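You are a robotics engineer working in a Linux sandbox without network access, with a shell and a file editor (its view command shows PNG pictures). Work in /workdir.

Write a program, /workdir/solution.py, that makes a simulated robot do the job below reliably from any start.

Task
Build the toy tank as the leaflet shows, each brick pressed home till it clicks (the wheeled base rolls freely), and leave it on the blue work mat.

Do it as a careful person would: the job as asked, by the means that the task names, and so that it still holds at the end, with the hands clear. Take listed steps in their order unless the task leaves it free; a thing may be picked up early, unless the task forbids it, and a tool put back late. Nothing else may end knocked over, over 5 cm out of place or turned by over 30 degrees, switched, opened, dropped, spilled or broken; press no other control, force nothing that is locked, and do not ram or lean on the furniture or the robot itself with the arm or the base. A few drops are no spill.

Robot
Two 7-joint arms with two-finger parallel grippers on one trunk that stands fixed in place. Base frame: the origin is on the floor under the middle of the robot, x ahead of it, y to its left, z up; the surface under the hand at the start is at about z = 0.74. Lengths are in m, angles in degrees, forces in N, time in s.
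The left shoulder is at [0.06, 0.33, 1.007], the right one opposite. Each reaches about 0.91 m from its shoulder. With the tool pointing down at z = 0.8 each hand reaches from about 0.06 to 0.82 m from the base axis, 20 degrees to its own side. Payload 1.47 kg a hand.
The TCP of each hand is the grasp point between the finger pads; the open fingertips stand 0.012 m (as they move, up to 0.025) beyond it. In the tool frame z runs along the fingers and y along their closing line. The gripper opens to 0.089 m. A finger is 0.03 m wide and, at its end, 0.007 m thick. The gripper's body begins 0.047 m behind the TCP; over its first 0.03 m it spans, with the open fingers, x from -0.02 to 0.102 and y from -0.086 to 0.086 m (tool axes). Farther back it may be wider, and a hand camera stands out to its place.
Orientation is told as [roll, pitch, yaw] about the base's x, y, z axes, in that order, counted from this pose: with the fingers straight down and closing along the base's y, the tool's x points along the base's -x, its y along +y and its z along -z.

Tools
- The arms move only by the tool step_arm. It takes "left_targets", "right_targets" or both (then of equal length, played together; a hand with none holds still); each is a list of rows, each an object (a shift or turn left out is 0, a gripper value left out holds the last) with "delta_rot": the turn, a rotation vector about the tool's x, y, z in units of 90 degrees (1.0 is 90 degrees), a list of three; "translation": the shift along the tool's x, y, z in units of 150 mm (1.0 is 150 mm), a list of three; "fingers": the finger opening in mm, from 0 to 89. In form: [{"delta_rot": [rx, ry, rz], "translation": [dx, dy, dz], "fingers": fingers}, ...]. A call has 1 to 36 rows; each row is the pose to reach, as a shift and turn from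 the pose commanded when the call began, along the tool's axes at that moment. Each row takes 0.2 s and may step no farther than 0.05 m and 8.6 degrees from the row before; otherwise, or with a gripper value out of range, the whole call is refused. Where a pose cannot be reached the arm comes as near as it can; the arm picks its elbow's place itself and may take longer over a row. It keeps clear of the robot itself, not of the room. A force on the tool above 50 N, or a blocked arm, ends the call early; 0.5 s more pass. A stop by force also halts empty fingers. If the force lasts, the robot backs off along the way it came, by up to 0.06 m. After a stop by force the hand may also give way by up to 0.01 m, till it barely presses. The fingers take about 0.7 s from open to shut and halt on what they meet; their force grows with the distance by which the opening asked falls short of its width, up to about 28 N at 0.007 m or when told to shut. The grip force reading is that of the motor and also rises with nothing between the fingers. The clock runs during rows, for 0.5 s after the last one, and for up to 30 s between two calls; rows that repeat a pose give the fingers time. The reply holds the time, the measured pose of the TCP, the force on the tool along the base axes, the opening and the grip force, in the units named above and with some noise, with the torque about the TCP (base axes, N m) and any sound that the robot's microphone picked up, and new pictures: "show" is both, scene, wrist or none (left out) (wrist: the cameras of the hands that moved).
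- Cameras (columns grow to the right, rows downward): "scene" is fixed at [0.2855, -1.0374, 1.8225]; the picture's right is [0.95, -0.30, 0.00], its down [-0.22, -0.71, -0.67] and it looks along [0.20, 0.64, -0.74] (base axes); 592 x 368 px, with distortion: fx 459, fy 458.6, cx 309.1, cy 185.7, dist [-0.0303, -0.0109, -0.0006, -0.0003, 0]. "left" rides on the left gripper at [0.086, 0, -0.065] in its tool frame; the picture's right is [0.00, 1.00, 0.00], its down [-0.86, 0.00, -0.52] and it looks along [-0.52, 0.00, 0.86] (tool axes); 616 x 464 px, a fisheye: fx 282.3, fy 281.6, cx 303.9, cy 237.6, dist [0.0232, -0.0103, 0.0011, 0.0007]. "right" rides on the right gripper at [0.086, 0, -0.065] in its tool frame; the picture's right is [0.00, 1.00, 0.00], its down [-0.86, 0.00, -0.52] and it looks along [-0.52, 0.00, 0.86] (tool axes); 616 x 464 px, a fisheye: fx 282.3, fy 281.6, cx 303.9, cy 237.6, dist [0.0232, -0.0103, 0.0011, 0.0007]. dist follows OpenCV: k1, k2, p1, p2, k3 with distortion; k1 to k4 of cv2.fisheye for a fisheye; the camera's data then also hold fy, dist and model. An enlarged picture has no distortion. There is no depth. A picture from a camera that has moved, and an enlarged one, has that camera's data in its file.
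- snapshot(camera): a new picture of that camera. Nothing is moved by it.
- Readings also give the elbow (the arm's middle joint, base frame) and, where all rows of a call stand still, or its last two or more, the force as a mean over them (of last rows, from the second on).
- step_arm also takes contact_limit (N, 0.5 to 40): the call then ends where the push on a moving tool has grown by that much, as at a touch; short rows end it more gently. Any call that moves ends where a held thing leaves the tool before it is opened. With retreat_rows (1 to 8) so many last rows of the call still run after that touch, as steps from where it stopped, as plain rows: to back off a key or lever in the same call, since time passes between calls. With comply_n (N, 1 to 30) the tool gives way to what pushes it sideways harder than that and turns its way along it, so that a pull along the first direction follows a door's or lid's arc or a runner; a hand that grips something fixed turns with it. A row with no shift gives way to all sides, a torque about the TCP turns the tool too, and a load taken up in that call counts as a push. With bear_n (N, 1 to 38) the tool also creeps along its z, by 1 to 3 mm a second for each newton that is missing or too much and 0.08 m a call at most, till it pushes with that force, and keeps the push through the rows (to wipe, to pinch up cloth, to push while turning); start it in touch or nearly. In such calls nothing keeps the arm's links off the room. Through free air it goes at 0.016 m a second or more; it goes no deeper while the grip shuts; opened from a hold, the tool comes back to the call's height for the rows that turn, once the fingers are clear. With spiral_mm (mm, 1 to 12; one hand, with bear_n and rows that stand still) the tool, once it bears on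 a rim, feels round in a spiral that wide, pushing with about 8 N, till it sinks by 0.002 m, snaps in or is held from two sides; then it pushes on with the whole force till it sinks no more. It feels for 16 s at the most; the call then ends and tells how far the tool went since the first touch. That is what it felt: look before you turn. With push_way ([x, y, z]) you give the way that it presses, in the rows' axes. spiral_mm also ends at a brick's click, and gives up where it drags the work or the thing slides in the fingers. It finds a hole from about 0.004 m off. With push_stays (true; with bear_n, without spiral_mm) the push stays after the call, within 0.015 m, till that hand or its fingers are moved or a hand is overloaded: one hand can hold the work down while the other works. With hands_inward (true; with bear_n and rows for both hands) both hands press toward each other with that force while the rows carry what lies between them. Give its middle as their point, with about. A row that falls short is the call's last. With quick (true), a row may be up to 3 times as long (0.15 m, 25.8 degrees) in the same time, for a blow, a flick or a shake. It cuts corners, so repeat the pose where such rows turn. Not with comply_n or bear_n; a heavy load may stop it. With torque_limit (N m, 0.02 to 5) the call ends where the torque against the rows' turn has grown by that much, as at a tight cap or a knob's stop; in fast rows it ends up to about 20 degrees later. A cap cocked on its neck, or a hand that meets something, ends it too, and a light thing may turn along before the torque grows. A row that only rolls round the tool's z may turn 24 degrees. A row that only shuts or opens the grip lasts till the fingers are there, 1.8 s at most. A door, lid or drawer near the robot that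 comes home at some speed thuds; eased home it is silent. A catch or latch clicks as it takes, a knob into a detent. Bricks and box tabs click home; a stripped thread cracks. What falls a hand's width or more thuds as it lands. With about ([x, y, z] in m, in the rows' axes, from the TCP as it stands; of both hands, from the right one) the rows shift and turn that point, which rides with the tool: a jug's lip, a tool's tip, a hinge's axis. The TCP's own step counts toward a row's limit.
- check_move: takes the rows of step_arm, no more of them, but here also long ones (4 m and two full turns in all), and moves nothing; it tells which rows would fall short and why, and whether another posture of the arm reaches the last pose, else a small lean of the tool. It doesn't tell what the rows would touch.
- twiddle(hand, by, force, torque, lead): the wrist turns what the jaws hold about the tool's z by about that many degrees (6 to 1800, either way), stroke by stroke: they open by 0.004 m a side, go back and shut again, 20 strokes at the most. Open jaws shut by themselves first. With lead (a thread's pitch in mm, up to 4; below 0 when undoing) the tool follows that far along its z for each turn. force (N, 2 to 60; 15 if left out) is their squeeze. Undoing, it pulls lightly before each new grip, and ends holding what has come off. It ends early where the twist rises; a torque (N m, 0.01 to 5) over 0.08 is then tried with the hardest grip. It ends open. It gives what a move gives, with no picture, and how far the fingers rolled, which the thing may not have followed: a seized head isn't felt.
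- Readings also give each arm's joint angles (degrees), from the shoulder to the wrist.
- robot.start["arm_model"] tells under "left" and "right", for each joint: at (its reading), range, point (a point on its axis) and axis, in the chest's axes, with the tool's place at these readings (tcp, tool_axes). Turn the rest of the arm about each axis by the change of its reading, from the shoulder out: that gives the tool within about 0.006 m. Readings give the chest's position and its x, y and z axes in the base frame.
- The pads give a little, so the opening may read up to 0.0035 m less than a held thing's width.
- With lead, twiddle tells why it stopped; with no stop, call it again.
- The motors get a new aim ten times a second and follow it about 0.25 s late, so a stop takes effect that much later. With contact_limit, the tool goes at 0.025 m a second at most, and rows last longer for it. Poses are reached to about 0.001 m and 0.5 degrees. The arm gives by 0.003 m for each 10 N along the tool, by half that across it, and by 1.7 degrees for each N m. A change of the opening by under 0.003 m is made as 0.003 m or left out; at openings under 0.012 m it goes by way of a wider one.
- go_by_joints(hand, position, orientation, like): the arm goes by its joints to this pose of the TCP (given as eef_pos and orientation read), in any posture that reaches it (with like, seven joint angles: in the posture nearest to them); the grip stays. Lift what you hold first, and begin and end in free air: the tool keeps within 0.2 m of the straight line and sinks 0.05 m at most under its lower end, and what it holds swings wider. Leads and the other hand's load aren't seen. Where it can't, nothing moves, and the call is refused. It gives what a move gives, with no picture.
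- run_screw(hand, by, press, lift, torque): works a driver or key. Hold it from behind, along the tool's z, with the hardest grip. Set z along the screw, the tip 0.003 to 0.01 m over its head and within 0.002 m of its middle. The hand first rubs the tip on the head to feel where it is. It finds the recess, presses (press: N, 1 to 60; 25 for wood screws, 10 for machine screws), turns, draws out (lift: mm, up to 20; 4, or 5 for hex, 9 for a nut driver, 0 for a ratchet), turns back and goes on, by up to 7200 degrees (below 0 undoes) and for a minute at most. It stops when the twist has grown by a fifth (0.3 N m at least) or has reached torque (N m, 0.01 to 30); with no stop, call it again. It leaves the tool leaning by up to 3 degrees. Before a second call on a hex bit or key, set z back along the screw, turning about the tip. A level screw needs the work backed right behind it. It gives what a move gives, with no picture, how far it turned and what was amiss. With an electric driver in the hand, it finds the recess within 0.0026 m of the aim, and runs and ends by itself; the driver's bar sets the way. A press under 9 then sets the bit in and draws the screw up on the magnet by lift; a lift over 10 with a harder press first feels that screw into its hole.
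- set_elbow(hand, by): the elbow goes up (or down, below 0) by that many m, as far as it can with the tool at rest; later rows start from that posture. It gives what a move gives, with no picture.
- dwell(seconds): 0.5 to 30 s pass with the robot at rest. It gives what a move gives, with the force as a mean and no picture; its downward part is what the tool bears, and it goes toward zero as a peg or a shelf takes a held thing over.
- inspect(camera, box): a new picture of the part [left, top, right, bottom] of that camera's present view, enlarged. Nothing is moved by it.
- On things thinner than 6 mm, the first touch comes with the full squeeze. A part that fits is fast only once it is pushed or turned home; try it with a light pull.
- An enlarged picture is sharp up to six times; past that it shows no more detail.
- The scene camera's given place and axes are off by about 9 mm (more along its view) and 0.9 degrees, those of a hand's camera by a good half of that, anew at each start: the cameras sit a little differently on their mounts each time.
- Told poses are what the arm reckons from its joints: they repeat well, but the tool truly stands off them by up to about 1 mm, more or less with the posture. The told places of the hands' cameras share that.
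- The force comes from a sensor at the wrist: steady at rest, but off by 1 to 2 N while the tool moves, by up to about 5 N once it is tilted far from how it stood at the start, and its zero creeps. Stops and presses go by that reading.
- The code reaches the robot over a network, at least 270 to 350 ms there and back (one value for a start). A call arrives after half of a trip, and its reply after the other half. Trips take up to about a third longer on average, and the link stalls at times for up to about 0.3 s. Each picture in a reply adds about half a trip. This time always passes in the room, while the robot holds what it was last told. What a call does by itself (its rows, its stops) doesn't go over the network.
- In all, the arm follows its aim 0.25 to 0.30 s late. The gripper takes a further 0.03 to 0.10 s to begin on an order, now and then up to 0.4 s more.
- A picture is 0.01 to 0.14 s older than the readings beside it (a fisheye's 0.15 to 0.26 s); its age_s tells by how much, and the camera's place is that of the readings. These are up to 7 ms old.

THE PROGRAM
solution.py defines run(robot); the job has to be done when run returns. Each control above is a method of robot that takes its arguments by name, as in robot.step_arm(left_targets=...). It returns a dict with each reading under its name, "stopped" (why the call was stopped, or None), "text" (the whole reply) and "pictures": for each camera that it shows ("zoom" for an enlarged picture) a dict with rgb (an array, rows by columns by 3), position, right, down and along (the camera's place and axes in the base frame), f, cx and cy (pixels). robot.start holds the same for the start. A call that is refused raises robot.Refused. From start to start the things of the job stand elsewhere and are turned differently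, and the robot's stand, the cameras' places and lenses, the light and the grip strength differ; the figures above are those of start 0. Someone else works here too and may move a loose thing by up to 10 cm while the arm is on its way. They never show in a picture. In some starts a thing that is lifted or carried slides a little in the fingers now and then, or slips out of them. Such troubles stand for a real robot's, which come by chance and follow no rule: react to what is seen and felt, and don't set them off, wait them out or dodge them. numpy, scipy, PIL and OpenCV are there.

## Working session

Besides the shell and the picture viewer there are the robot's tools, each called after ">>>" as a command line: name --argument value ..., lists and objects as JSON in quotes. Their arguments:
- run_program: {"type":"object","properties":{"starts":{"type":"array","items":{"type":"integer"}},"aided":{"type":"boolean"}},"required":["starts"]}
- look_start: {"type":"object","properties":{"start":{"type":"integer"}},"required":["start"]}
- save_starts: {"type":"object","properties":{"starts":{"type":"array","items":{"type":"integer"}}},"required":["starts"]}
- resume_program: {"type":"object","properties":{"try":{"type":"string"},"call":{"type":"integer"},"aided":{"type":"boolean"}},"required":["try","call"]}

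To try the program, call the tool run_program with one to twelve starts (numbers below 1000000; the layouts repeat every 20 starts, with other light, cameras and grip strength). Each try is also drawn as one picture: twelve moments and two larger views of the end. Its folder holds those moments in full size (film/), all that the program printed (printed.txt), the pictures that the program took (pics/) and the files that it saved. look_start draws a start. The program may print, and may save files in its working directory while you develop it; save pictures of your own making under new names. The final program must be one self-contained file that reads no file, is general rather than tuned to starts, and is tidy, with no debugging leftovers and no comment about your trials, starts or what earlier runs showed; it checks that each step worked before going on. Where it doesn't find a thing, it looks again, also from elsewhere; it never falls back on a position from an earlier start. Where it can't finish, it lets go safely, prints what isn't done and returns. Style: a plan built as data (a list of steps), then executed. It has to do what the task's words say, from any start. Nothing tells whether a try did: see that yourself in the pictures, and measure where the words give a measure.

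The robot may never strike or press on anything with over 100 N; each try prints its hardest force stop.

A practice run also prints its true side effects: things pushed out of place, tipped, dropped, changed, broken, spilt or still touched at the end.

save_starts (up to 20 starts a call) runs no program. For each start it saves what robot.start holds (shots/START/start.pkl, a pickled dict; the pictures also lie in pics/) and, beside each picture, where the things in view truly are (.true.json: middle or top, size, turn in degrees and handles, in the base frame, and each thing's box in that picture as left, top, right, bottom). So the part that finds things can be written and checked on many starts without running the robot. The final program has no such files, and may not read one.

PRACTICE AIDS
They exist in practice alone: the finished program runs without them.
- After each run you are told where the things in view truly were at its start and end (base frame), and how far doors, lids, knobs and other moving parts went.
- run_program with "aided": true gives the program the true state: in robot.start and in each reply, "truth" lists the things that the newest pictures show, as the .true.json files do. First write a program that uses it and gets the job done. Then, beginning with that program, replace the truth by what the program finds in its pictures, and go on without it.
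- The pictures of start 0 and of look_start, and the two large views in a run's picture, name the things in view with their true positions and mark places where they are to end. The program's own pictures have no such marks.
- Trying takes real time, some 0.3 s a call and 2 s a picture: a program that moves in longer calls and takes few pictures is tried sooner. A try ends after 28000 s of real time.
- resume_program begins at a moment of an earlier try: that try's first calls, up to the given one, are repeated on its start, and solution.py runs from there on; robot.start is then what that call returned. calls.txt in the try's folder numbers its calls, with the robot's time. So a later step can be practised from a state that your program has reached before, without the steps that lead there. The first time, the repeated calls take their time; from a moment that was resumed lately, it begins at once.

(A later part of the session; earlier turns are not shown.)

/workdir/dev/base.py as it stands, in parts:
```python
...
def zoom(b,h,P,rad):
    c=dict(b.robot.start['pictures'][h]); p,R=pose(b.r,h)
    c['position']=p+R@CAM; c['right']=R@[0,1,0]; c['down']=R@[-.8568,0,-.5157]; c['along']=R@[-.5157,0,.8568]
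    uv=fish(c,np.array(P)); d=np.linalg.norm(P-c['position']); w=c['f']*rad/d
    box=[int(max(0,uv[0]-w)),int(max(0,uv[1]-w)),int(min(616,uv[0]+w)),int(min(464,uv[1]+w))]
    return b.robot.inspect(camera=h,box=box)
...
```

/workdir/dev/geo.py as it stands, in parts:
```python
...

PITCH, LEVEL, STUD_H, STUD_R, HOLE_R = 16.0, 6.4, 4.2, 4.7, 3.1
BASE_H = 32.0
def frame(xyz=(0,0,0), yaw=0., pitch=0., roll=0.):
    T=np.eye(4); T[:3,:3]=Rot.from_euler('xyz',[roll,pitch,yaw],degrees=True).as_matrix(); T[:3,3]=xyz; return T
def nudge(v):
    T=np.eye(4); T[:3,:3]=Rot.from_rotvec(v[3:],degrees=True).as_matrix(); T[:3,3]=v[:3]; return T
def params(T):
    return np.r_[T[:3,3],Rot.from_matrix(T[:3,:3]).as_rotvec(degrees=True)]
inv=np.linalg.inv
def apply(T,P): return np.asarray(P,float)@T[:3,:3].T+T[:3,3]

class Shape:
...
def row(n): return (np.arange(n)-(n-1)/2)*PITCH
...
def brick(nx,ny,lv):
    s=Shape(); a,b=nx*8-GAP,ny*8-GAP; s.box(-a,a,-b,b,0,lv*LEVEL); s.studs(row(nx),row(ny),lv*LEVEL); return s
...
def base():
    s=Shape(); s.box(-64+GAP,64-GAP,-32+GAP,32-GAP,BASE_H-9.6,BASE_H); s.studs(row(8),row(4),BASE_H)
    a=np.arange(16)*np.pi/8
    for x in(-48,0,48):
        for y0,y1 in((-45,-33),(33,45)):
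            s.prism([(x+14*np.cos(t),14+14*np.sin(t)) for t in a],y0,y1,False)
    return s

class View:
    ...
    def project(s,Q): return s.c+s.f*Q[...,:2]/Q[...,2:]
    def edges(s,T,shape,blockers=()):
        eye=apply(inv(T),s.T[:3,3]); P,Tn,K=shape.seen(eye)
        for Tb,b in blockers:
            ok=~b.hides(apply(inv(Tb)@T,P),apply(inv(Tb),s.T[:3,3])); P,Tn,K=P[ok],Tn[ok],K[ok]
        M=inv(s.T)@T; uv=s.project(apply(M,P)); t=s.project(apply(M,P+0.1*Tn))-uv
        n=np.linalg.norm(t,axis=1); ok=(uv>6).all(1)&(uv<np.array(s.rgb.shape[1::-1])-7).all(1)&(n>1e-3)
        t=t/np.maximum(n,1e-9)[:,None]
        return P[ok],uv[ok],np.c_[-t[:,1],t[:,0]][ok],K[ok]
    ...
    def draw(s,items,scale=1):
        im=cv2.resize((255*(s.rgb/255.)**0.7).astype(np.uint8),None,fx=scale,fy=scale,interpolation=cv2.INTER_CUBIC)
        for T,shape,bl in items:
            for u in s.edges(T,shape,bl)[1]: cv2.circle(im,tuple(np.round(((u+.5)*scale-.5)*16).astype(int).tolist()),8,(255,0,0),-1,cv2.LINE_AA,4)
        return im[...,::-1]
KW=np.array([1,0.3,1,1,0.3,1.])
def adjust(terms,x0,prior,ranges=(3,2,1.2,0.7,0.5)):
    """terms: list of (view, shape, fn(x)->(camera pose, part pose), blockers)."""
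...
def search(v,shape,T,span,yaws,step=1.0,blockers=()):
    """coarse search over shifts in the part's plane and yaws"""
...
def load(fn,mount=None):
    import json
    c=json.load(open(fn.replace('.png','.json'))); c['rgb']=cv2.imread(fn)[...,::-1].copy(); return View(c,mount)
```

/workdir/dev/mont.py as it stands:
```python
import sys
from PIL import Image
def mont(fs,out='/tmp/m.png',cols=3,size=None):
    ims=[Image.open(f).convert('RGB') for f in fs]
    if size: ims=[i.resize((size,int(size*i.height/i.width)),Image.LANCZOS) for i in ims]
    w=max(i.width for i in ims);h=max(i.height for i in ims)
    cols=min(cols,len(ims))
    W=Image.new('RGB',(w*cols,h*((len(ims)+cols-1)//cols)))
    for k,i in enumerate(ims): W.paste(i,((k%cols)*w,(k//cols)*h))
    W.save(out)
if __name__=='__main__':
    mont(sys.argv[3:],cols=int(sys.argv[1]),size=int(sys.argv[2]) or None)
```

```bash
cd /workdir; cat runs/006_start0/printed.txt
```

```text
arrive [ 0.6   0.7   0.9   0.09  0.35 -0.  ]
dwell [ 0.   -0.3  -0.4   0.03  0.22 -0.1 ]
dwell [-0.1  -0.4  -0.4   0.03  0.22 -0.1 ]
dwell [-0.1  -0.3  -0.4   0.03  0.22 -0.1 ]
zero row [-0.1  -0.3  -0.4   0.03  0.22 -0.1 ]
zero row [-0.1  -0.3  -0.4   0.03  0.22 -0.1 ]
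zero row [-0.1  -0.3  -0.4   0.03  0.22 -0.1 ]
corr [-0.3  -0.3  -0.5  -0.12 -0.26 -0.1 ]
corr [0.1  0.5  0.8  0.02 0.22 0.4 ]
corr [-0.3   0.7  -0.3  -0.12 -0.26 -0.1 ]
corr [ 0.9  -0.7  -0.1   0.03  0.22 -0.1 ]
corr [-0.4  -0.4  -0.1   0.03  0.22 -0.1 ]
down1 [-0.4  -0.4   0.2   0.03  0.22 -0.1 ]
down1 [-0.6  -0.5   0.1   0.03  0.22 -0.1 ]
down1 [-0.6  -0.5   0.2   0.03  0.22 -0.1 ]
down1 [-0.5  -0.5   0.1   0.03  0.22 -0.1 ]
down1 [-0.6  -0.5  -0.1   0.03  0.22 -0.1 ]
down1 [-0.7  -0.4  -0.1   0.03  0.22 -0.1 ]
down1 [-0.7  -0.7  -0.1   0.03  0.22 -0.1 ]
down1 [-0.5  -0.5  -0.1   0.03  0.22 -0.1 ]
x.3 [-0.9  -0.5  -0.1   0.03  0.22 -0.1 ]
x.3 [-1.1   0.6  -0.1   0.03  0.22 -0.1 ]
x.3 [ 0.    0.2  -0.1   0.03  0.22 -0.1 ]
x.3 [-0.4   0.3  -0.1   0.03  0.22 -0.1 ]
x.3 [-0.7   0.3  -0.1   0.03  0.22 -0.1 ]
x.3 [-0.1  -0.2  -0.2   0.03  0.22 -0.1 ]
y-.3 [-0.3   0.2  -0.3   0.03  0.22 -0.1 ]
y-.3 [-0.3   0.5  -0.3   0.03  0.22 -0.1 ]
y-.3 [-0.5  -0.4  -0.1   0.03  0.22 -0.1 ]
y-.3 [-0.5   0.    0.    0.03  0.22 -0.1 ]
y-.3 [-0.5   0.3   0.    0.03  0.22 -0.1 ]
y-.3 [-0.9  -0.3  -0.4   0.03  0.22 -0.1 ]
up20 [-1.2  -0.3   0.4   0.32 -0.31 -0.2 ]
down20 [-0.7  -0.2   0.1   0.32 -0.31 -0.1 ]
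up20 [-0.7   0.   -0.2   0.29 -0.21 -0.1 ]
down20 [-0.7  -0.4   0.3   0.29 -0.21 -0.1 ]
up20 [-0.3  -0.2   0.5   0.29 -0.21 -0.1 ]
down20 [-0.7  -0.2   0.5   0.26 -0.12 -0.1 ]
t=43.9 p=[0.591, -0.3507, 0.8597] o=[0.1, -0.1, -17.6] F=[-0.2, 0.5, -0.1] T=[-0.04, -0.02, 0.01] w=0.0887 g=0.1 stop=None | 
t=46.8 p=[0.6337, -0.3655, 0.8505] o=[-0.3, 30.1, -18.5] F=[-0.8, 0.7, 0.3] T=[-0.12, -0.11, -0.01] w=0.0887 g=0.1 stop=None | 
t=49.8 p=[0.6015, -0.3613, 0.8577] o=[3.4, 6.3, 34.5] F=[-0.4, 0.2, 0.0] T=[-0.04, -0.06, 0.0] w=0.0887 g=0.1 stop=None | 
t=55.2 p=[0.5975, -0.3448, 0.8582] o=[-0.3, -0.2, -89.9] F=[0.2, 0.1, 0.3] T=[-0.01, 0.01, 0.01] w=0.0887 g=0.1 stop=None | 
t=57.4 p=[0.5971, -0.3921, 0.8509] o=[0.4, 29.9, -90.0] F=[-0.7, 0.1, -0.8] T=[0.03, -0.13, -0.04] w=0.0887 g=0.1 stop=None | 
t=60.9 p=[0.5687, -0.3446, 0.8545] o=[-0.1, -14.7, -17.6] F=[0.1, 0.2, 0.0] T=[-0.03, 0.02, 0.01] w=0.0887 g=0.0 stop=None | 
```

```bash
cd /workdir
cat >> dev/geo.py <<'EOF'
def search3(v,shape,T,span,depths,yaws=(0,),step=1.0,blockers=()):
    """coarse search over shifts across and along the view"""
    ppm=v.f/apply(inv(v.T),T[:3,3])[2]
    L=cv2.GaussianBlur(np.log(v.rgb.astype(np.float32)+15),(0,0),max(1,0.4*step*ppm))
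    gx=cv2.Sobel(L,cv2.CV_32F,1,0)/8*ppm; gy=cv2.Sobel(L,cv2.CV_32F,0,1)/8*ppm
    G=np.dstack([(gx*gx).sum(2),(gx*gy).sum(2),(gy*gy).sum(2)])
    g=np.arange(-span,span+.01,step); best=(-1,T)
    for yaw in yaws:
        Ty=T@frame(yaw=yaw); P,uv,n,K=v.edges(Ty,shape,blockers)
        if len(P)<10: continue
        i=np.random.RandomState(0).permutation(len(P))[:400]; P,n,K=P[i],n[i],K[i]
        Q=apply(inv(v.T)@Ty,P); ray=Q.mean(0)/np.linalg.norm(Q.mean(0))
        for d in depths:
            S=np.stack(np.meshgrid(g,g,[0.]),-1).reshape(-1,3)+d*ray
            m=v.project(Q[None]+S[:,None]).astype(np.float32)
            q=cv2.remap(G,m[...,0],m[...,1],cv2.INTER_NEAREST)
            e=np.sqrt(np.maximum(q[...,0]*n[:,0]**2+2*q[...,1]*n[:,0]*n[:,1]+q[...,2]*n[:,1]**2,0))
            sc=(e/(e+0.3))@KW[K]/KW[K].sum(); k=sc.argmax()
            if sc[k]>best[0]: best=(sc[k],frame(v.T[:3,:3]@S[k])@Ty)
    return best
EOF
cat > /tmp/t1.py <<'EOF'
import sys; sys.path.insert(0,'/workdir/dev')
from geo import *
import glob,time
np.set_printoptions(precision=2,suppress=True,linewidth=150)
fs=sorted(glob.glob('/workdir/runs/005_start0/pics/*zoom.png'))[:3]+sorted(glob.glob('/workdir/runs/006_start0/pics/*zoom.png'))
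B=base(); vs=[load(f) for f in fs]; Ts=[]
for v in vs:
    t=time.time(); c=[]
    sc,T=search3(v,B,frame((597,-353,740),-108),12,range(-15,16,3))
    x,good,sd,_=adjust([(v,B,lambda x:(v.told,T@nudge(x)),())],np.zeros(6),[9,9,9,3,3,3],(2,2,1.2,1.2,.7,.5))
    T=T@nudge(x); Ts.append(T); print('%.2f'%sc,params(T),'%.2f'%good,sd,time.time()-t)
from scipy.optimize import least_squares
def f(x):
    C=nudge(x[:6]); TB=frame(x[6:9],x[9])@frame((0,0,0))
    H=frame((0,0,32))
    return np.concatenate([params(inv(TB@H)@v.told@C@inv(v.told)@T@H) for v,T in zip(vs,Ts)]+[x[:6]*0.01])
s=least_squares(f,np.r_[np.zeros(6),597,-353,740,-108]); print(s.x);print(s.fun.reshape(-1,6))
terms=[(v,B,lambda x,v=v:(v.told@nudge(x[:6]),frame(x[6:9],x[9])),()) for v in vs]
x,good,sd,_=adjust(terms,s.x,[9,9,9,1,1,1,9,9,9,9],(1.2,1,.7,.5)); print(x,good,sd)
for v in vs:
    T=frame(x[6:9],x[9]); C=v.told@nudge(x[:6])
    y,good,sd,_=adjust([(v,B,lambda y:(C,T@frame(y[:3],y[3])),())],np.zeros(4),[9,9,9,3],(1.2,.7,.5)); print(y,good)
# shape parameters
import geo
for name,vals in (('STUD_H',(3.4,3.7,4,4.2,4.5)),('STUD_R',(4.4,4.5,4.6,4.7,4.8)),('HOLE_R',(2.7,2.8,2.9,3.0,3.1,3.2)),('GAP',(0,.1,.2,.3))):
    old=getattr(geo,name); out=[]
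    for val in vals:
        setattr(geo,name,val); B=base(); tot=0
        for v,T in zip(vs,Ts):
            y,good,sd,(r,w,K,ppm)=adjust([(v,B,lambda y:(v.told,T@nudge(y)),())],np.zeros(6),[9,9,9,3,3,3],(.7,.5))
            tot+=(w*np.exp(-.5*(r/0.6)**2)).sum()/KW[K].sum()
        out.append(tot/len(vs))
    print(name,vals,np.array(out)*100); setattr(geo,name,vals[int(np.argmax(out))])
EOF
python3 /tmp/t1.py
```

```text
0.52 [ 597.81 -354.76  728.5     0.24    0.43 -107.6 ] 0.83 [0.11 0.22 0.2  0.23 0.22 0.13] 0.23736906051635742
0.53 [ 592.37 -352.94  730.25   -0.19    0.63 -107.79] 0.84 [0.14 0.3  0.2  0.54 0.3  0.07] 0.20714330673217773
0.61 [ 603.61 -356.89  730.72   -0.32    0.32 -107.63] 0.89 [0.07 0.33 0.12 0.14 0.1  0.19] 0.19708490371704102
0.54 [ 597.77 -354.76  728.3     0.09    0.42 -107.62] 0.83 [0.1  0.2  0.19 0.23 0.21 0.12] 0.20859169960021973
0.52 [ 592.18 -353.02  729.62   -0.23    0.63 -107.77] 0.84 [0.13 0.28 0.19 0.51 0.28 0.07] 0.20309138298034668
0.51 [ 597.43 -352.63  727.53   -0.35    0.26 -107.52] 0.87 [0.17 0.19 0.23 0.31 0.21 0.08] 0.21238279342651367
0.49 [ 595.63 -353.86  728.69    0.17    0.11 -107.61] 0.87 [0.19 0.19 0.23 0.31 0.19 0.08] 0.20506858825683594
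0.52 [ 595.54 -347.73  729.18    0.1     0.11 -107.65] 0.80 [0.13 0.3  0.2  0.54 0.29 0.08] 0.20714831352233887
0.55 [ 600.69 -355.18  728.9     0.06    0.09 -107.63] 0.85 [0.09 0.24 0.17 0.2  0.17 0.16] 0.20321440696716309
[   2.13    3.81  -10.3    -0.29   -0.09   -0.1   597.34 -352.58  739.72 -107.61]
[[ 0.32  0.03  0.11  0.11  0.25  0.04]
 [ 0.16  0.36  0.89 -0.24  0.09 -0.09]
 [ 0.32  0.08 -0.26 -0.09 -0.19 -0.07]
 [ 0.27 -0.04 -0.14  0.05  0.15  0.02]
 [ 0.25  0.15  0.25 -0.26  0.06 -0.07]
 [-0.82 -0.57 -0.75 -0.08  0.05  0.12]
 [ 0.03  0.16  0.24 -0.02 -0.15  0.03]
 [-0.21 -0.13 -0.14 -0.03 -0.19  0.05]
 [-0.32 -0.05 -0.21  0.26 -0.05 -0.02]
 [ 0.02  0.04 -0.1  -0.   -0.   -0.  ]]
[   0.81    4.08   -9.56   -0.13    0.23   -0.17  597.2  -352.79  739.24 -107.49] 0.7851645120573213 [0.27 0.23 0.1  0.07 0.08 0.1  0.04 0.04 0.06 0.12]
[ 0.09  0.27 -0.26 -0.1 ] 0.8433658626301974
[ 0.03  0.13  0.65 -0.11] 0.8345193631843459
[ 0.16  0.88 -0.39  0.3 ] 0.8982615379491984
[ 0.15  0.22 -0.49 -0.05] 0.8434949410997981
[ 0.17 -0.05 -0.   -0.08] 0.8391242135062094
[-0.98 -0.33 -1.03  0.14] 0.8757785727486069
[ 0.03  0.08 -0.12  0.1 ] 0.8757773787044206
[-0.61 -0.33 -0.39 -0.  ] 0.7884588367523825
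[-0.36  0.32 -0.42  0.04] 0.852587573826138
STUD_H (3.4, 3.7, 4, 4.2, 4.5) [48.16 52.46 55.39 56.54 55.96]
STUD_R (4.4, 4.5, 4.6, 4.7, 4.8) [53.23 54.45 55.59 56.54 55.97]
HOLE_R (2.7, 2.8, 2.9, 3.0, 3.1, 3.2) [56.1  58.47 59.98 59.19 56.54 53.18]
GAP (0, 0.1, 0.2, 0.3) [58.2  59.98 60.81 60.5 ]
```

```bash
cd /workdir; sed -i 's/16.0, 6.4, 4.2, 4.7, 3.1/16.0, 6.4, 4.25, 4.7, 2.9/; s/^GAP=0.1/GAP=0.2/' dev/geo.py
cat > dev/arm.py <<'EOF'
np.set_printoptions(precision=2,suppress=True,linewidth=170)
FLIP=np.diag([-1.,1,-1,1])
CAM=np.array([[0,.8568,.5157,-86],[1,0,0,0],[0,.5157,-.8568,65],[0,0,0,1.]])
def tip(w): return float(np.interp(w,[0,16,32,48,64,70,89],[24.1,25,24.7,23,20,18.4,12.2]))
def fingers_shape(w):
    s=Shape(); t=tip(w)
    for sg in(-1,1):
        a,b=sorted((sg*(w/2-.3),sg*(w/2+7.5))); s.box(-15.5,15.5,a,b,-t-.5,-t+45,False)
        a,b=sorted((sg*(w/2+5),sg*(w/2+16))); s.box(-13,13,a,b,-t+14,-t+60,False)
    return s
class Arm:
    def __init__(s,robot,h,mount=np.zeros(6)):
        s.robot=robot; s.h=h; s.r=robot.start; s.aim=s.pose(); s.mount=nudge(np.array(mount,float))
    def pose(s):
        ro,pi,ya=s.r[s.h+'_orientation']; return frame(np.array(s.r[s.h+'_eef_pos'])*1000,ya,pi,ro)
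    def width(s): return s.r[s.h+'_width']*1000
    def force(s): return np.array(s.r[s.h+'_contact_force'])
    def go(s,*targets,fingers=None,hold=0,step=40,**kw):
        poses=[]; last=s.aim
        for T in targets:
            v=params(inv(last)@T); n=int(max(1,np.ceil(np.linalg.norm(v[:3])/step),np.ceil(np.linalg.norm(v[3:])/8)))
            poses+=[last@nudge(v*(i+1)/n) for i in range(n)]; last=T
        poses+=[last]*hold
        while poses:
            chunk,poses=poses[:36],poses[36:]; rows=[]
            for T in chunk:
                v=params(FLIP@inv(s.aim)@T@FLIP); row={'translation':(v[:3]/150).tolist(),'delta_rot':(v[3:]/90).tolist()}
                if fingers is not None: row['fingers']=float(fingers)
                rows.append(row)
            s.r=s.robot.step_arm(**{s.h+'_targets':rows},**kw)
            if s.r['stopped'] or 'bear_n' in kw or 'comply_n' in kw: s.aim=s.pose(); break
            s.aim=chunk[-1]
        return s.r
    def grip(s,w,hold=2): return s.go(s.aim,fingers=w,hold=hold)
    def look(s,P,rad):
        c=s.robot.start['pictures'][s.h]; q=apply(inv(s.pose()@CAM@s.mount),P)
        r=np.hypot(q[0],q[1])+1e-9; th=np.arctan2(r,q[2]); uv=np.array([c['cx'],c['cy']])+c['f']*th*q[:2]/r; w=c['f']*rad/np.linalg.norm(q)
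        box=[int(max(0,uv[0]-w)),int(max(0,uv[1]-w)),int(min(616,uv[0]+w)),int(min(464,uv[1]+w))]
        v=View(s.robot.inspect(camera=s.h,box=box)['pictures']['zoom'],s.mount); v.hand=v.told@inv(CAM); return v
    def say(s,tag=''):
        r=s.r;h=s.h
        print(tag,f"t={r['time']} p={np.array(r[h+'_eef_pos'])*1000} o={r[h+'_orientation']} F={r[h+'_contact_force']} T={r[h+'_ft_torque']} w={s.width():.1f} g={r[h+'_grip_force']} | "+' '.join(l for l in r['text'].split('\n') if not l.startswith(('left_','right_','chest','time','right j','left j')))[:330])
def up(T,dz): return frame((0,0,dz))@T
def fit(v,shape,T,span=5,yaws=(-3,0,3),bl=(),prior=(9,9,1,.01,.01,5)):
    sc,T=search(v,shape,T,span,yaws,blockers=bl); C=v.T
    x,good,sd,_=adjust([(v,shape,lambda x:(C,T@nudge(x)),bl)],np.zeros(6),prior,(2,1.2,1.2,.7,.5))
    return T@nudge(x),good,sd
def yaw_of(T): return np.degrees(np.arctan2(T[1,0],T[0,0]))
def level(T): return frame(T[:3,3],yaw_of(T))
def save(name,v,items): cv2.imwrite(name+'.png',v.draw(items))
M0=[2.1,3.8,-10.3,-0.29,-0.09,-0.1]
EOF
cat > dev/mk.sh <<'EOF'
#!/bin/bash
cat /workdir/dev/geo.py /workdir/dev/arm.py - > /workdir/solution.py
EOF
chmod +x dev/mk.sh; dev/mk.sh <<'EOF'
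def run(robot):
    a=Arm(robot,'right',M0); PL=brick(6,2,1); B=base()
    Tp=frame((407,-540,740),-137)
    a.go(frame((420,-400,900),-70),up(Tp,110)@frame((15,0,0)),fingers=48,hold=2)
    v=a.look(Tp[:3,3],60); Tp,g,sd=fit(v,PL,Tp); print('plate',params(Tp),g,sd); save('a0',v,[(Tp,PL,())])
    G=level(Tp)
    a.go(up(G,32),hold=1); a.go(up(G,18),contact_limit=2); a.say('touch')
    z0=a.pose()[2,3]-tip(48); G[2,3]=z0
    a.go(up(G,tip(32)+3.5),hold=1); a.grip(0); a.say('grip')
    Hp=inv(a.pose())@G
    v=a.look(G[:3,3],60); save('a1',v,[(G,PL,[(v.hand,fingers_shape(a.width()))])])
    TB=frame((597.3,-352.6,739.7),-107.6)
    goal=TB@frame((0,0,32),-90)
    a.go(up(a.aim,90),up(goal,60)@inv(Hp),up(goal,15)@inv(Hp),hold=2); a.say('hover')
    v=a.look(goal[:3,3]+[0,0,10],75); F=(v.hand,fingers_shape(a.width()))
    Th,g,sd=fit(v,PL,v.hand@Hp,3,(0,),[F],(9,9,3,2,2,2)); print('held',params(inv(v.hand)@Th),params(Hp),g,sd)
    TB2,g,sd=fit(v,B,TB,3,(0,),[F,(Th,PL)]); print('base',params(TB2),g,sd)
    save('a2',v,[(Th,PL,[F]),(TB2,B,[F,(Th,PL)])])
    goal=level(TB2)@frame((0,0,32),-90); Hp=inv(v.hand)@Th
    for dz in (8,6,5,4.5,4,3.5,3,2.5,2,1.5,1,0.5,0,-.5,-1,-2,-3,-4,-5,-6):
        a.go(up(goal,dz)@inv(Hp),hold=2); print(dz,params(inv(goal)@a.pose()@Hp),end=' '); a.say()
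    v=a.look(goal[:3,3]+[0,0,10],75); save('a3',v,[])
    a.go(up(goal,0)@inv(Hp)); a.grip(40); a.go(up(a.aim,50),hold=1)
    v=a.look(goal[:3,3],75); T,g,sd=fit(v,PL,goal,3,(0,),prior=(9,9,3,2,2,2)); TB2,g2,sd=fit(v,B,TB,3,(0,),[(T,PL)],prior=(9,9,3,2,2,2)); print(params(inv(TB2)@T),g,g2); save('a4',v,[])
EOF
```

```text
(no output)
```

>>> run_program --starts '[0]'

```text
start 0: the program ran to its end; ended at 50 s after 34 calls; force stops 0; side effects: none; picture: runs/007_start0/film.png
truly, at the start (base frame, m): blue work mat top [0.55, -0.05, 0.742], turned -90.0 degrees; dark grey wheeled base middle [0.597, -0.353, 0.758], turned -108.0 degrees; black two-by-six building plate middle [0.627, 0.261, 0.745], turned -118.0 degrees; black two-by-six building plate middle [0.474, 0.16, 0.745], turned -174.0 degrees; black two-by-six building plate middle [0.407, -0.54, 0.745], turned -137.0 degrees; green two-by-six brick middle [0.494, 0.366, 0.752], turned 10.0 degrees; green two-by-six brick middle [0.46, 0.25, 0.752], turned -108.0 degrees; yellow round brick middle [0.404, 0.291, 0.752], turned 81.0 degrees; yellow round brick middle [0.372, -0.111, 0.752], turned 147.0 degrees; green two-by-four sloped brick middle [0.758, 0.2, 0.752], turned 133.0 degrees; beige two-by-four building plate middle [0.468, -0.423, 0.745], turned 150.0 degrees; grey round brick middle [0.586, 0.146, 0.752], turned -159.0 degrees; light green two-by-four sloped brick middle [0.365, 0.051, 0.752], turned -152.0 degrees; light green two-by-four brick middle [0.499, 0.54, 0.752], turned -86.0 degrees; brown round brick middle [0.567, -0.241, 0.752], turned 120.0 degrees; dark grey one-by-eight brick middle [0.383, -0.33, 0.752], turned 70.0 degrees
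truly, at the end (base frame, m): blue work mat top [0.55, -0.05, 0.742], turned -90.0 degrees; dark grey wheeled base middle [0.598, -0.353, 0.758], turned -108.0 degrees; black two-by-six building plate middle [0.627, 0.261, 0.745], turned -118.0 degrees; black two-by-six building plate middle [0.474, 0.16, 0.745], turned -174.0 degrees; black two-by-six building plate middle [0.371, -0.578, 0.745], turned -133.0 degrees; green two-by-six brick middle [0.494, 0.366, 0.752], turned 10.0 degrees; green two-by-six brick middle [0.46, 0.25, 0.752], turned -108.0 degrees; yellow round brick middle [0.404, 0.291, 0.752], turned 81.0 degrees; yellow round brick middle [0.372, -0.111, 0.752], turned 147.0 degrees; green two-by-four sloped brick middle [0.758, 0.2, 0.752], turned 133.0 degrees; beige two-by-four building plate middle [0.468, -0.423, 0.745], turned 150.0 degrees; grey round brick middle [0.586, 0.146, 0.752], turned -159.0 degrees; light green two-by-four sloped brick middle [0.365, 0.051, 0.752], turned -152.0 degrees; light green two-by-four brick middle [0.499, 0.54, 0.752], turned -86.0 degrees; brown round brick middle [0.567, -0.241, 0.752], turned 120.0 degrees; dark grey one-by-eight brick middle [0.383, -0.33, 0.752], turned 70.0 degrees

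4 [ 0.04  0.63  4.07  0.26 -0.21  0.16]  t=23.2 p=[ 600.7 -352.1  805.1] o=[0.1, -0.1, 162.5] F=[0.2, 0.0, 0.3] T=[0.01, 0.03, 0.01] w=0.0 g=22.4 | 
3.5 [-0.72  0.7   2.97  0.26 -0.21  0.16]  t=24.6 p=[ 601.4 -352.4  804. ] o=[0.1, -0.1, 162.5] F=[-0.1, 0.0, 0.0] T=[0.01, 0.0, 0.01] w=0.0 g=23.1 | 
3 [-0.69  0.6   3.07  0.26 -0.21  0.16]  t=26.1 p=[ 601.4 -352.3  804.1] o=[0.1, -0.1, 162.5] F=[-0.1, 0.1, 0.2] T=[-0.02, -0.01, 0.01] w=0.0 g=22.6 | 
2.5 [-0.37  0.6   1.97  0.26 -0.21  0.16]  t=27.5 p=[ 601.1 -352.2  803. ] o=[0.1, -0.1, 162.5] F=[-0.1, 0.1, -0.1] T=[-0.01, -0.02, 0.01] w=0.0 g=22.6 | 
2 [-0.49  0.66  2.07  0.26 -0.21  0.16]  t=28.9 p=[ 601.2 -352.3  803.1] o=[0.1, -0.1, 162.5] F=[0.0, 0.0, 0.0] T=[0.0, 0.0, 0.01] w=0.0 g=23.0 | 
1.5 [-0.21  0.76  1.07  0.26 -0.21  0.16]  t=30.3 p=[ 600.9 -352.3  802.1] o=[0.1, -0.1, 162.5] F=[-0.1, -0.3, -0.3] T=[0.04, -0.02, 0.01] w=0.0 g=22.8 | 
1 [-0.27  0.63  1.17  0.26 -0.21  0.16]  t=31.7 p=[ 601.  -352.2  802.2] o=[0.1, -0.1, 162.5] F=[-0.3, -0.1, 0.0] T=[0.02, -0.05, 0.01] w=0.0 g=22.0 | 
0.5 [-0.54 -0.19 -0.23  0.26 -0.21  0.16]  t=33.1 p=[ 601.5 -351.5  800.8] o=[0.1, -0.1, 162.5] F=[0.3, 0.0, 0.0] T=[0.01, 0.04, 0.01] w=0.0 g=23.0 | 
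0 [-0.54 -0.19 -0.13  0.26 -0.21  0.16]  t=34.5 p=[ 601.5 -351.5  800.9] o=[0.1, -0.1, 162.5] F=[0.0, 0.1, 0.0] T=[-0.01, 0.0, 0.02] w=0.0 g=22.6 | 
-0.5 [-0.54 -0.56 -0.83  0.16 -0.21  0.16]  t=36.0 p=[ 601.6 -351.2  800.2] o=[0.0, -0.1, 162.5] F=[0.4, -0.1, 0.6] T=[0.03, 0.06, 0.01] w=0.0 g=22.8 | 
-1 [-0.54 -0.51 -0.83  0.26 -0.21  0.06]  t=37.4 p=[ 601.6 -351.2  800.2] o=[0.1, -0.1, 162.4] F=[0.5, 0.0, 0.7] T=[0.01, 0.03, 0.0] w=0.0 g=22.9 | 
-2 [-0.6  -0.68 -0.83  0.16 -0.21  0.16]  t=38.8 p=[ 601.7 -351.1  800.2] o=[0.0, -0.1, 162.5] F=[0.0, 0.1, 2.4] T=[0.04, 0.09, 0.0] w=0.0 g=22.8 | 
-3 [-0.6  -0.05 -0.93  0.16 -0.21  0.16]  t=40.2 p=[ 601.5 -351.7  800.1] o=[0.0, -0.1, 162.5] F=[-0.7, 0.3, 4.0] T=[0.07, 0.12, 0.02] w=0.0 g=22.5 | 
-4 [-0.6  -0.68 -0.93  0.16 -0.21  0.16]  t=41.6 p=[ 601.7 -351.1  800.1] o=[0.0, -0.1, 162.5] F=[-1.7, 0.9, 5.6] T=[0.02, 0.14, 0.04] w=0.0 g=22.2 | 
-5 [-0.63 -0.64 -0.94  0.06 -0.21  0.16]  t=43.0 p=[ 601.7 -351.2  800.1] o=[-0.1, -0.1, 162.5] F=[-2.7, 0.9, 7.7] T=[0.08, 0.12, 0.02] w=0.0 g=22.6 | 
-6 [-0.6  -0.73 -0.94  0.06 -0.21  0.16]  t=44.5 p=[ 601.7 -351.1  800.1] o=[-0.1, -0.1, 162.5] F=[-3.3, 1.1, 9.5] T=[0.09, 0.19, 0.0] w=0.0 g=23.0 | 
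[ -0.06   1.43  27.66   0.86   0.72 -89.88] 0.4755213572975745 0.8449509855885607
```

```bash
cd /workdir; cat runs/007_start0/printed.txt | head -12; python3 dev/mont.py 3 0 runs/007_start0/a?.png
```

```text
plate [ 407.04 -538.46  740.28   -0.     -0.   -136.99] 0.7990197308503016 [0.13 0.05 0.3  0.01 0.01 0.1 ]
touch t=8.2 p=[ 406.4 -538.6  769.2] o=[-0.1, 0.0, -136.9] F=[-0.2, -0.1, 0.3] T=[0.02, -0.02, 0.01] w=48.1 g=0.0 | stopped in row 1 (right hand): the force on the tool changed by as much as was asked; the commanded pose now lies on the row's line, as far along as the tool got
grip t=11.3 p=[ 406.9 -538.4  774.7] o=[-0.1, 0.0, -136.9] F=[-0.2, -0.1, 0.0] T=[0.01, 0.0, 0.01] w=0.0 g=22.4 | 
hover t=15.5 p=[ 597.6 -352.6  815.3] o=[0.0, 0.0, 162.4] F=[0.1, 0.0, -0.1] T=[0.0, 0.0, 0.01] w=0.0 g=22.8 | 
held [  3.24   2.18 -28.96   0.16  -0.11  -0.11] [ -0.06   0.19 -28.5    0.1    0.    -0.09] 0.42134685979116493 [0.67 0.46 0.95 1.41 1.39 0.69]
base [ 597.13 -352.65  740.08   -0.      0.   -107.76] 0.8989915887144939 [0.06 0.11 0.14 0.01 0.01 0.08]
8 [-0.49  0.66  8.07  0.26 -0.21  0.06]  t=17.6 p=[ 601.2 -352.3  809.1] o=[0.1, -0.1, 162.4] F=[-0.4, 0.2, -0.4] T=[-0.02, -0.07, 0.01] w=0.0 g=22.9 | 
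6 [-0.27  0.63  5.87  0.26 -0.21  0.16]  t=19.0 p=[ 601.  -352.2  806.9] o=[0.1, -0.1, 162.5] F=[-0.5, 0.0, 0.1] T=[0.0, -0.08, 0.01] w=0.0 g=22.7 | 
5 [-0.21  0.44  4.87  0.26 -0.21  0.16]  t=20.4 p=[ 601.  -352.   805.9] o=[0.1, -0.1, 162.5] F=[-0.2, 0.0, 0.2] T=[0.01, -0.03, 0.01] w=0.0 g=23.2 | 
4.5 [-0.05  0.6   4.07  0.26 -0.21  0.16]  t=21.8 p=[ 600.8 -352.1  805.1] o=[0.1, -0.1, 162.5] F=[0.2, 0.0, 0.1] T=[0.0, 0.03, 0.01] w=0.0 g=22.9 | 
4 [ 0.04  0.63  4.07  0.26 -0.21  0.16]  t=23.2 p=[ 600.7 -352.1  805.1] o=[0.1, -0.1, 162.5] F=[0.2, 0.0, 0.3] T=[0.01, 0.03, 0.01] w=0.0 g=22.4 | 
3.5 [-0.72  0.7   2.97  0.26 -0.21  0.16]  t=24.6 p=[ 601.4 -352.4  804. ] o=[0.1, -0.1, 162.5] F=[-0.1, 0.0, 0.0] T=[0.01, 0.0, 0.01] w=0.0 g=23.1 | 
```

View /tmp/m.png

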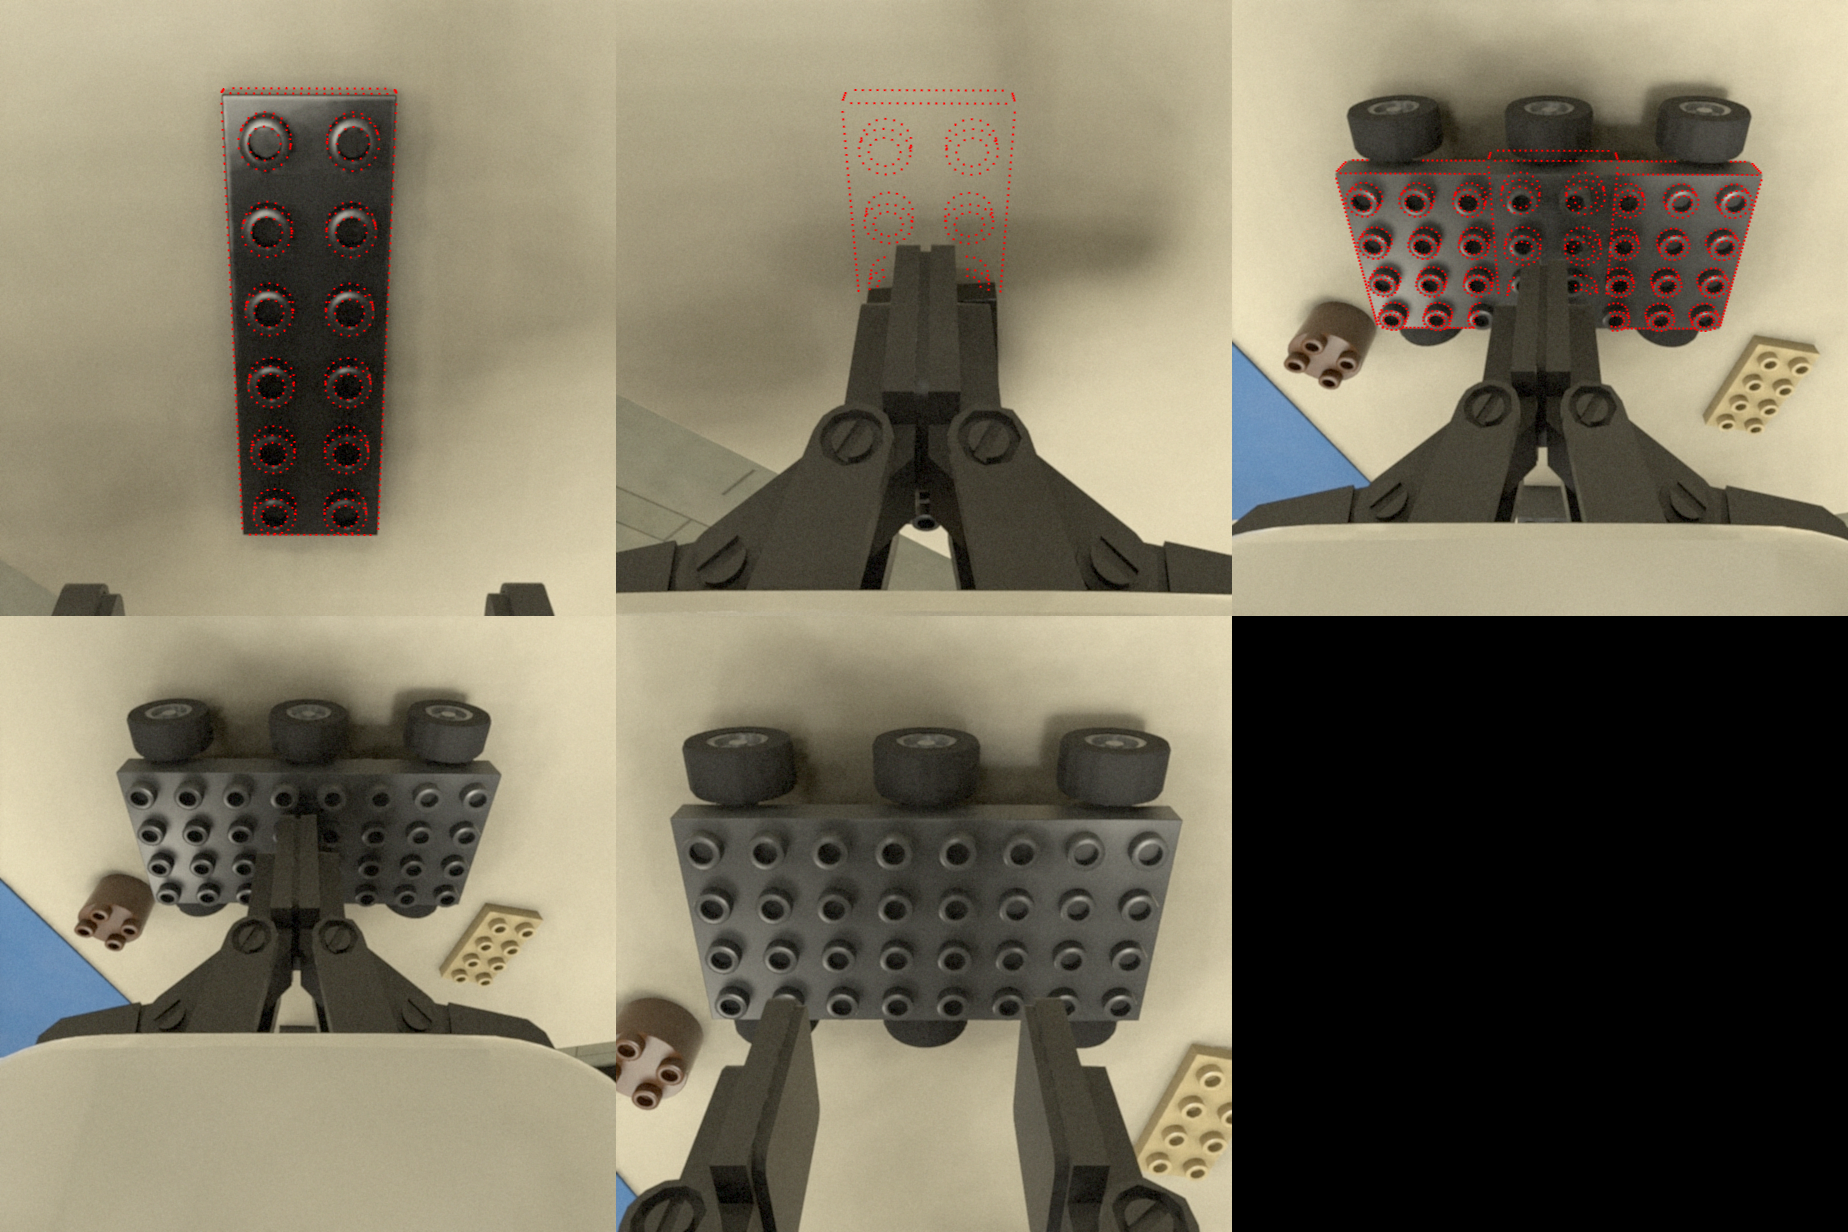

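```bash
cd /workdir; cat runs/007_start0/calls.txt | head -8; ls runs/007_start0/film; python3 dev/mont.py 2 0 $(ls runs/007_start0/film/*.png | head -4)
```

```text
1 4.9 s step_arm
2 5.2 s inspect
3 6.9 s step_arm
4 8.2 s step_arm
5 9.4 s step_arm
6 11.3 s step_arm
7 11.5 s inspect
8 15.5 s step_arm
00_0s.png
01_5s.png
02_11s.png
03_11s.png
04_18s.png
05_23s.png
06_29s.png
07_35s.png
08_40s.png
09_40s.png
10_46s.png
11_50s.png
```

View /tmp/m.png

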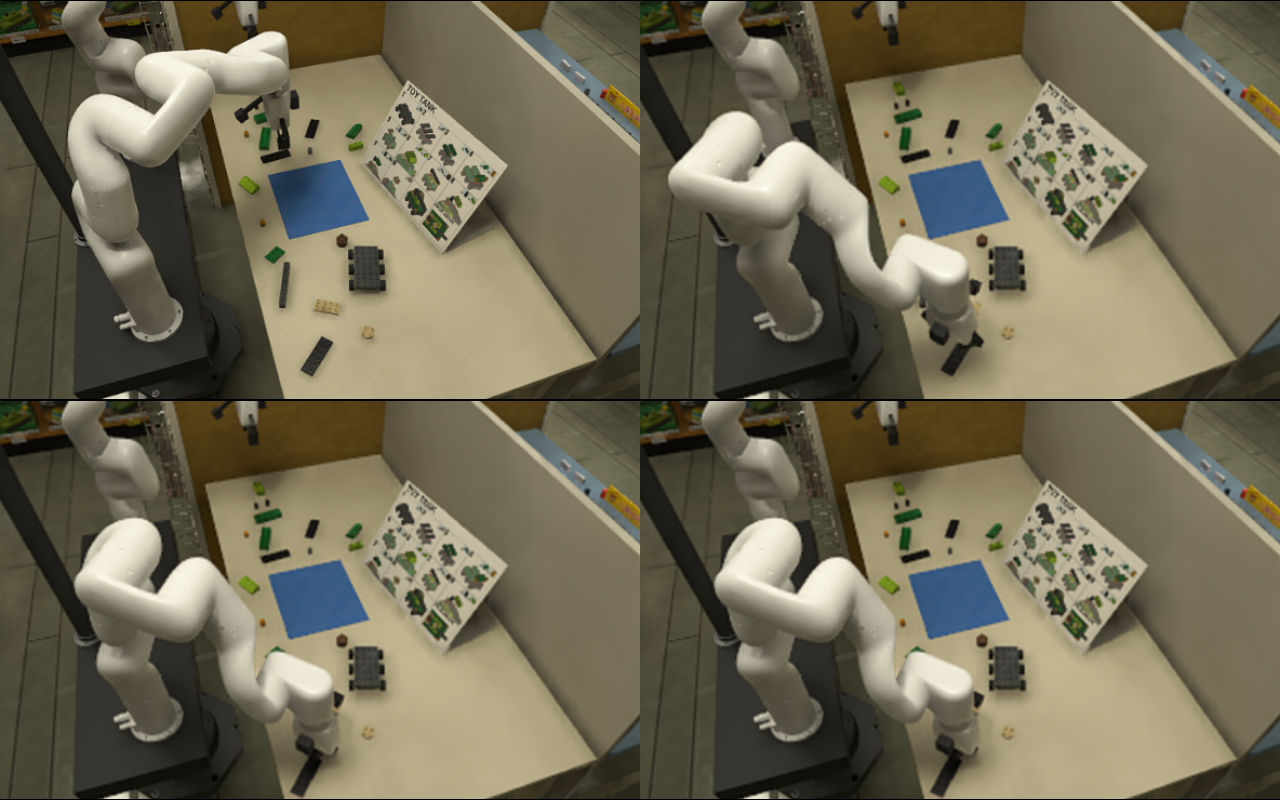

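```bash
cd /workdir; dev/mk.sh <<'EOF'
def run(robot):
    a=Arm(robot,'right',M0); PL=brick(6,2,1); B=base()
    Tp=frame((407,-540,740),-137)
    a.go(frame((420,-400,900),-70),up(Tp,110)@frame((15,0,0)),fingers=48,hold=2)
    v=a.look(Tp[:3,3],60); Tp,g,sd=fit(v,PL,Tp); print('plate',params(Tp),g,sd); save('a0',v,[(Tp,PL,())])
    G=level(Tp)
    a.go(up(G,32),hold=1); a.say('low'); v=a.look(G[:3,3],60); save('a1',v,[(G,PL,[(v.hand,fingers_shape(a.width()))])])
    a.go(up(G,18),contact_limit=2); a.say('touch'); v=a.look(G[:3,3],60); save('a2',v,[(G,PL,[(v.hand,fingers_shape(a.width()))])])
EOF
```

```text
(no output)
```

>>> run_program --starts '[0]'

```text
start 0: the program ran to its end; ended at 10 s after 6 calls; force stops 0; side effects: none; picture: runs/008_start0/film.png
truly, at the start (base frame, m): blue work mat top [0.55, -0.05, 0.742], turned -90.0 degrees; dark grey wheeled base middle [0.597, -0.353, 0.758], turned -108.0 degrees; black two-by-six building plate middle [0.627, 0.261, 0.745], turned -118.0 degrees; black two-by-six building plate middle [0.474, 0.16, 0.745], turned -174.0 degrees; black two-by-six building plate middle [0.407, -0.54, 0.745], turned -137.0 degrees; green two-by-six brick middle [0.494, 0.366, 0.752], turned 10.0 degrees; green two-by-six brick middle [0.46, 0.25, 0.752], turned -108.0 degrees; yellow round brick middle [0.404, 0.291, 0.752], turned 81.0 degrees; yellow round brick middle [0.372, -0.111, 0.752], turned 147.0 degrees; green two-by-four sloped brick middle [0.758, 0.2, 0.752], turned 133.0 degrees; beige two-by-four building plate middle [0.468, -0.423, 0.745], turned 150.0 degrees; grey round brick middle [0.586, 0.146, 0.752], turned -159.0 degrees; light green two-by-four sloped brick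 middle [0.365, 0.051, 0.752], turned -152.0 degrees; light green two-by-four brick middle [0.499, 0.54, 0.752], turned -86.0 degrees; brown round brick middle [0.567, -0.241, 0.752], turned 120.0 degrees; dark grey one-by-eight brick middle [0.383, -0.33, 0.752], turned 70.0 degrees
truly, at the end (base frame, m): blue work mat top [0.55, -0.05, 0.742], turned -90.0 degrees; dark grey wheeled base middle [0.597, -0.353, 0.758], turned -108.0 degrees; black two-by-six building plate middle [0.627, 0.261, 0.745], turned -118.0 degrees; black two-by-six building plate middle [0.474, 0.16, 0.745], turned -174.0 degrees; black two-by-six building plate middle [0.407, -0.54, 0.745], turned -137.0 degrees; green two-by-six brick middle [0.494, 0.366, 0.752], turned 10.0 degrees; green two-by-six brick middle [0.46, 0.25, 0.752], turned -108.0 degrees; yellow round brick middle [0.404, 0.291, 0.752], turned 81.0 degrees; yellow round brick middle [0.372, -0.111, 0.752], turned 147.0 degrees; green two-by-four sloped brick middle [0.758, 0.2, 0.752], turned 133.0 degrees; beige two-by-four building plate middle [0.468, -0.423, 0.745], turned 150.0 degrees; grey round brick middle [0.586, 0.146, 0.752], turned -159.0 degrees; light green two-by-four sloped brick middle [0.365, 0.051, 0.752], turned -152.0 degrees; light green two-by-four brick middle [0.499, 0.54, 0.752], turned -86.0 degrees; brown round brick middle [0.567, -0.241, 0.752], turned 120.0 degrees; dark grey one-by-eight brick middle [0.383, -0.33, 0.752], turned 70.0 degrees
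plate [ 407.04 -538.46  740.28   -0.     -0.   -136.99] 0.7990197308503016 [0.13 0.05 0.3  0.01 0.01 0.1 ]
low t=6.9 p=[ 406.3 -538.2  771.4] o=[-0.2, 0.0, -136.9] F=[-0.1, -0.3, -0.3] T=[0.04, -0.01, 0.01] w=48.1 g=0.0 | 
touch t=8.9 p=[ 406.7 -538.9  763.1] o=[-0.1, 0.0, -137.0] F=[-0.4, -0.1, 0.4] T=[-0.01, -0.02, -0.01] w=48.1 g=0.1 | stopped in row 1 (right hand): the force on the tool changed by as much as was asked; the commanded pose now lies on the row's line, as far along as the tool got
```

```bash
cd /workdir; python3 dev/mont.py 3 0 runs/008_start0/a?.png
```

```text
(no output)
```

View /tmp/m.png

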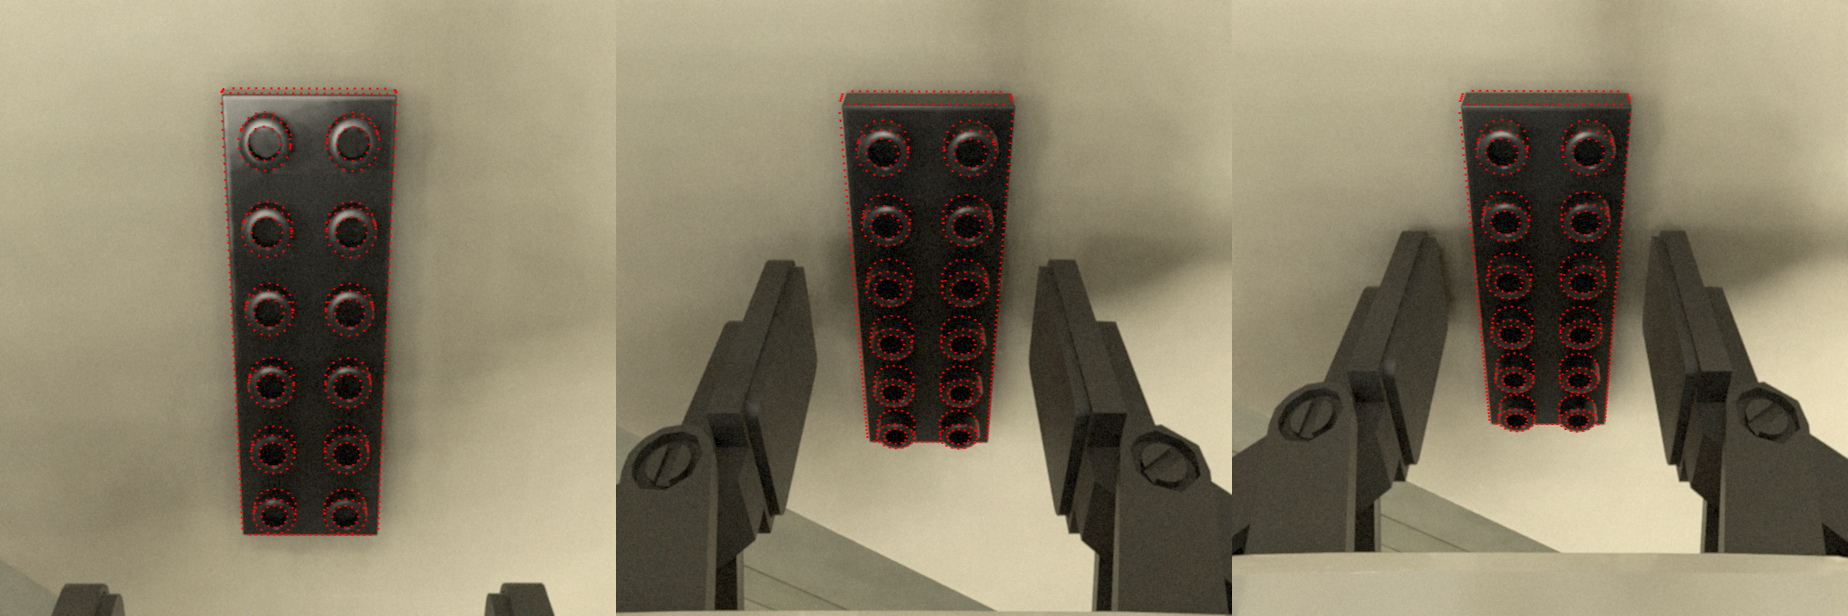

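```bash
cd /workdir
sed -e 's/contact_limit=2/contact_limit=4/' runs/007_start0/solution.py > solution.py
```

```text
(no output)
```

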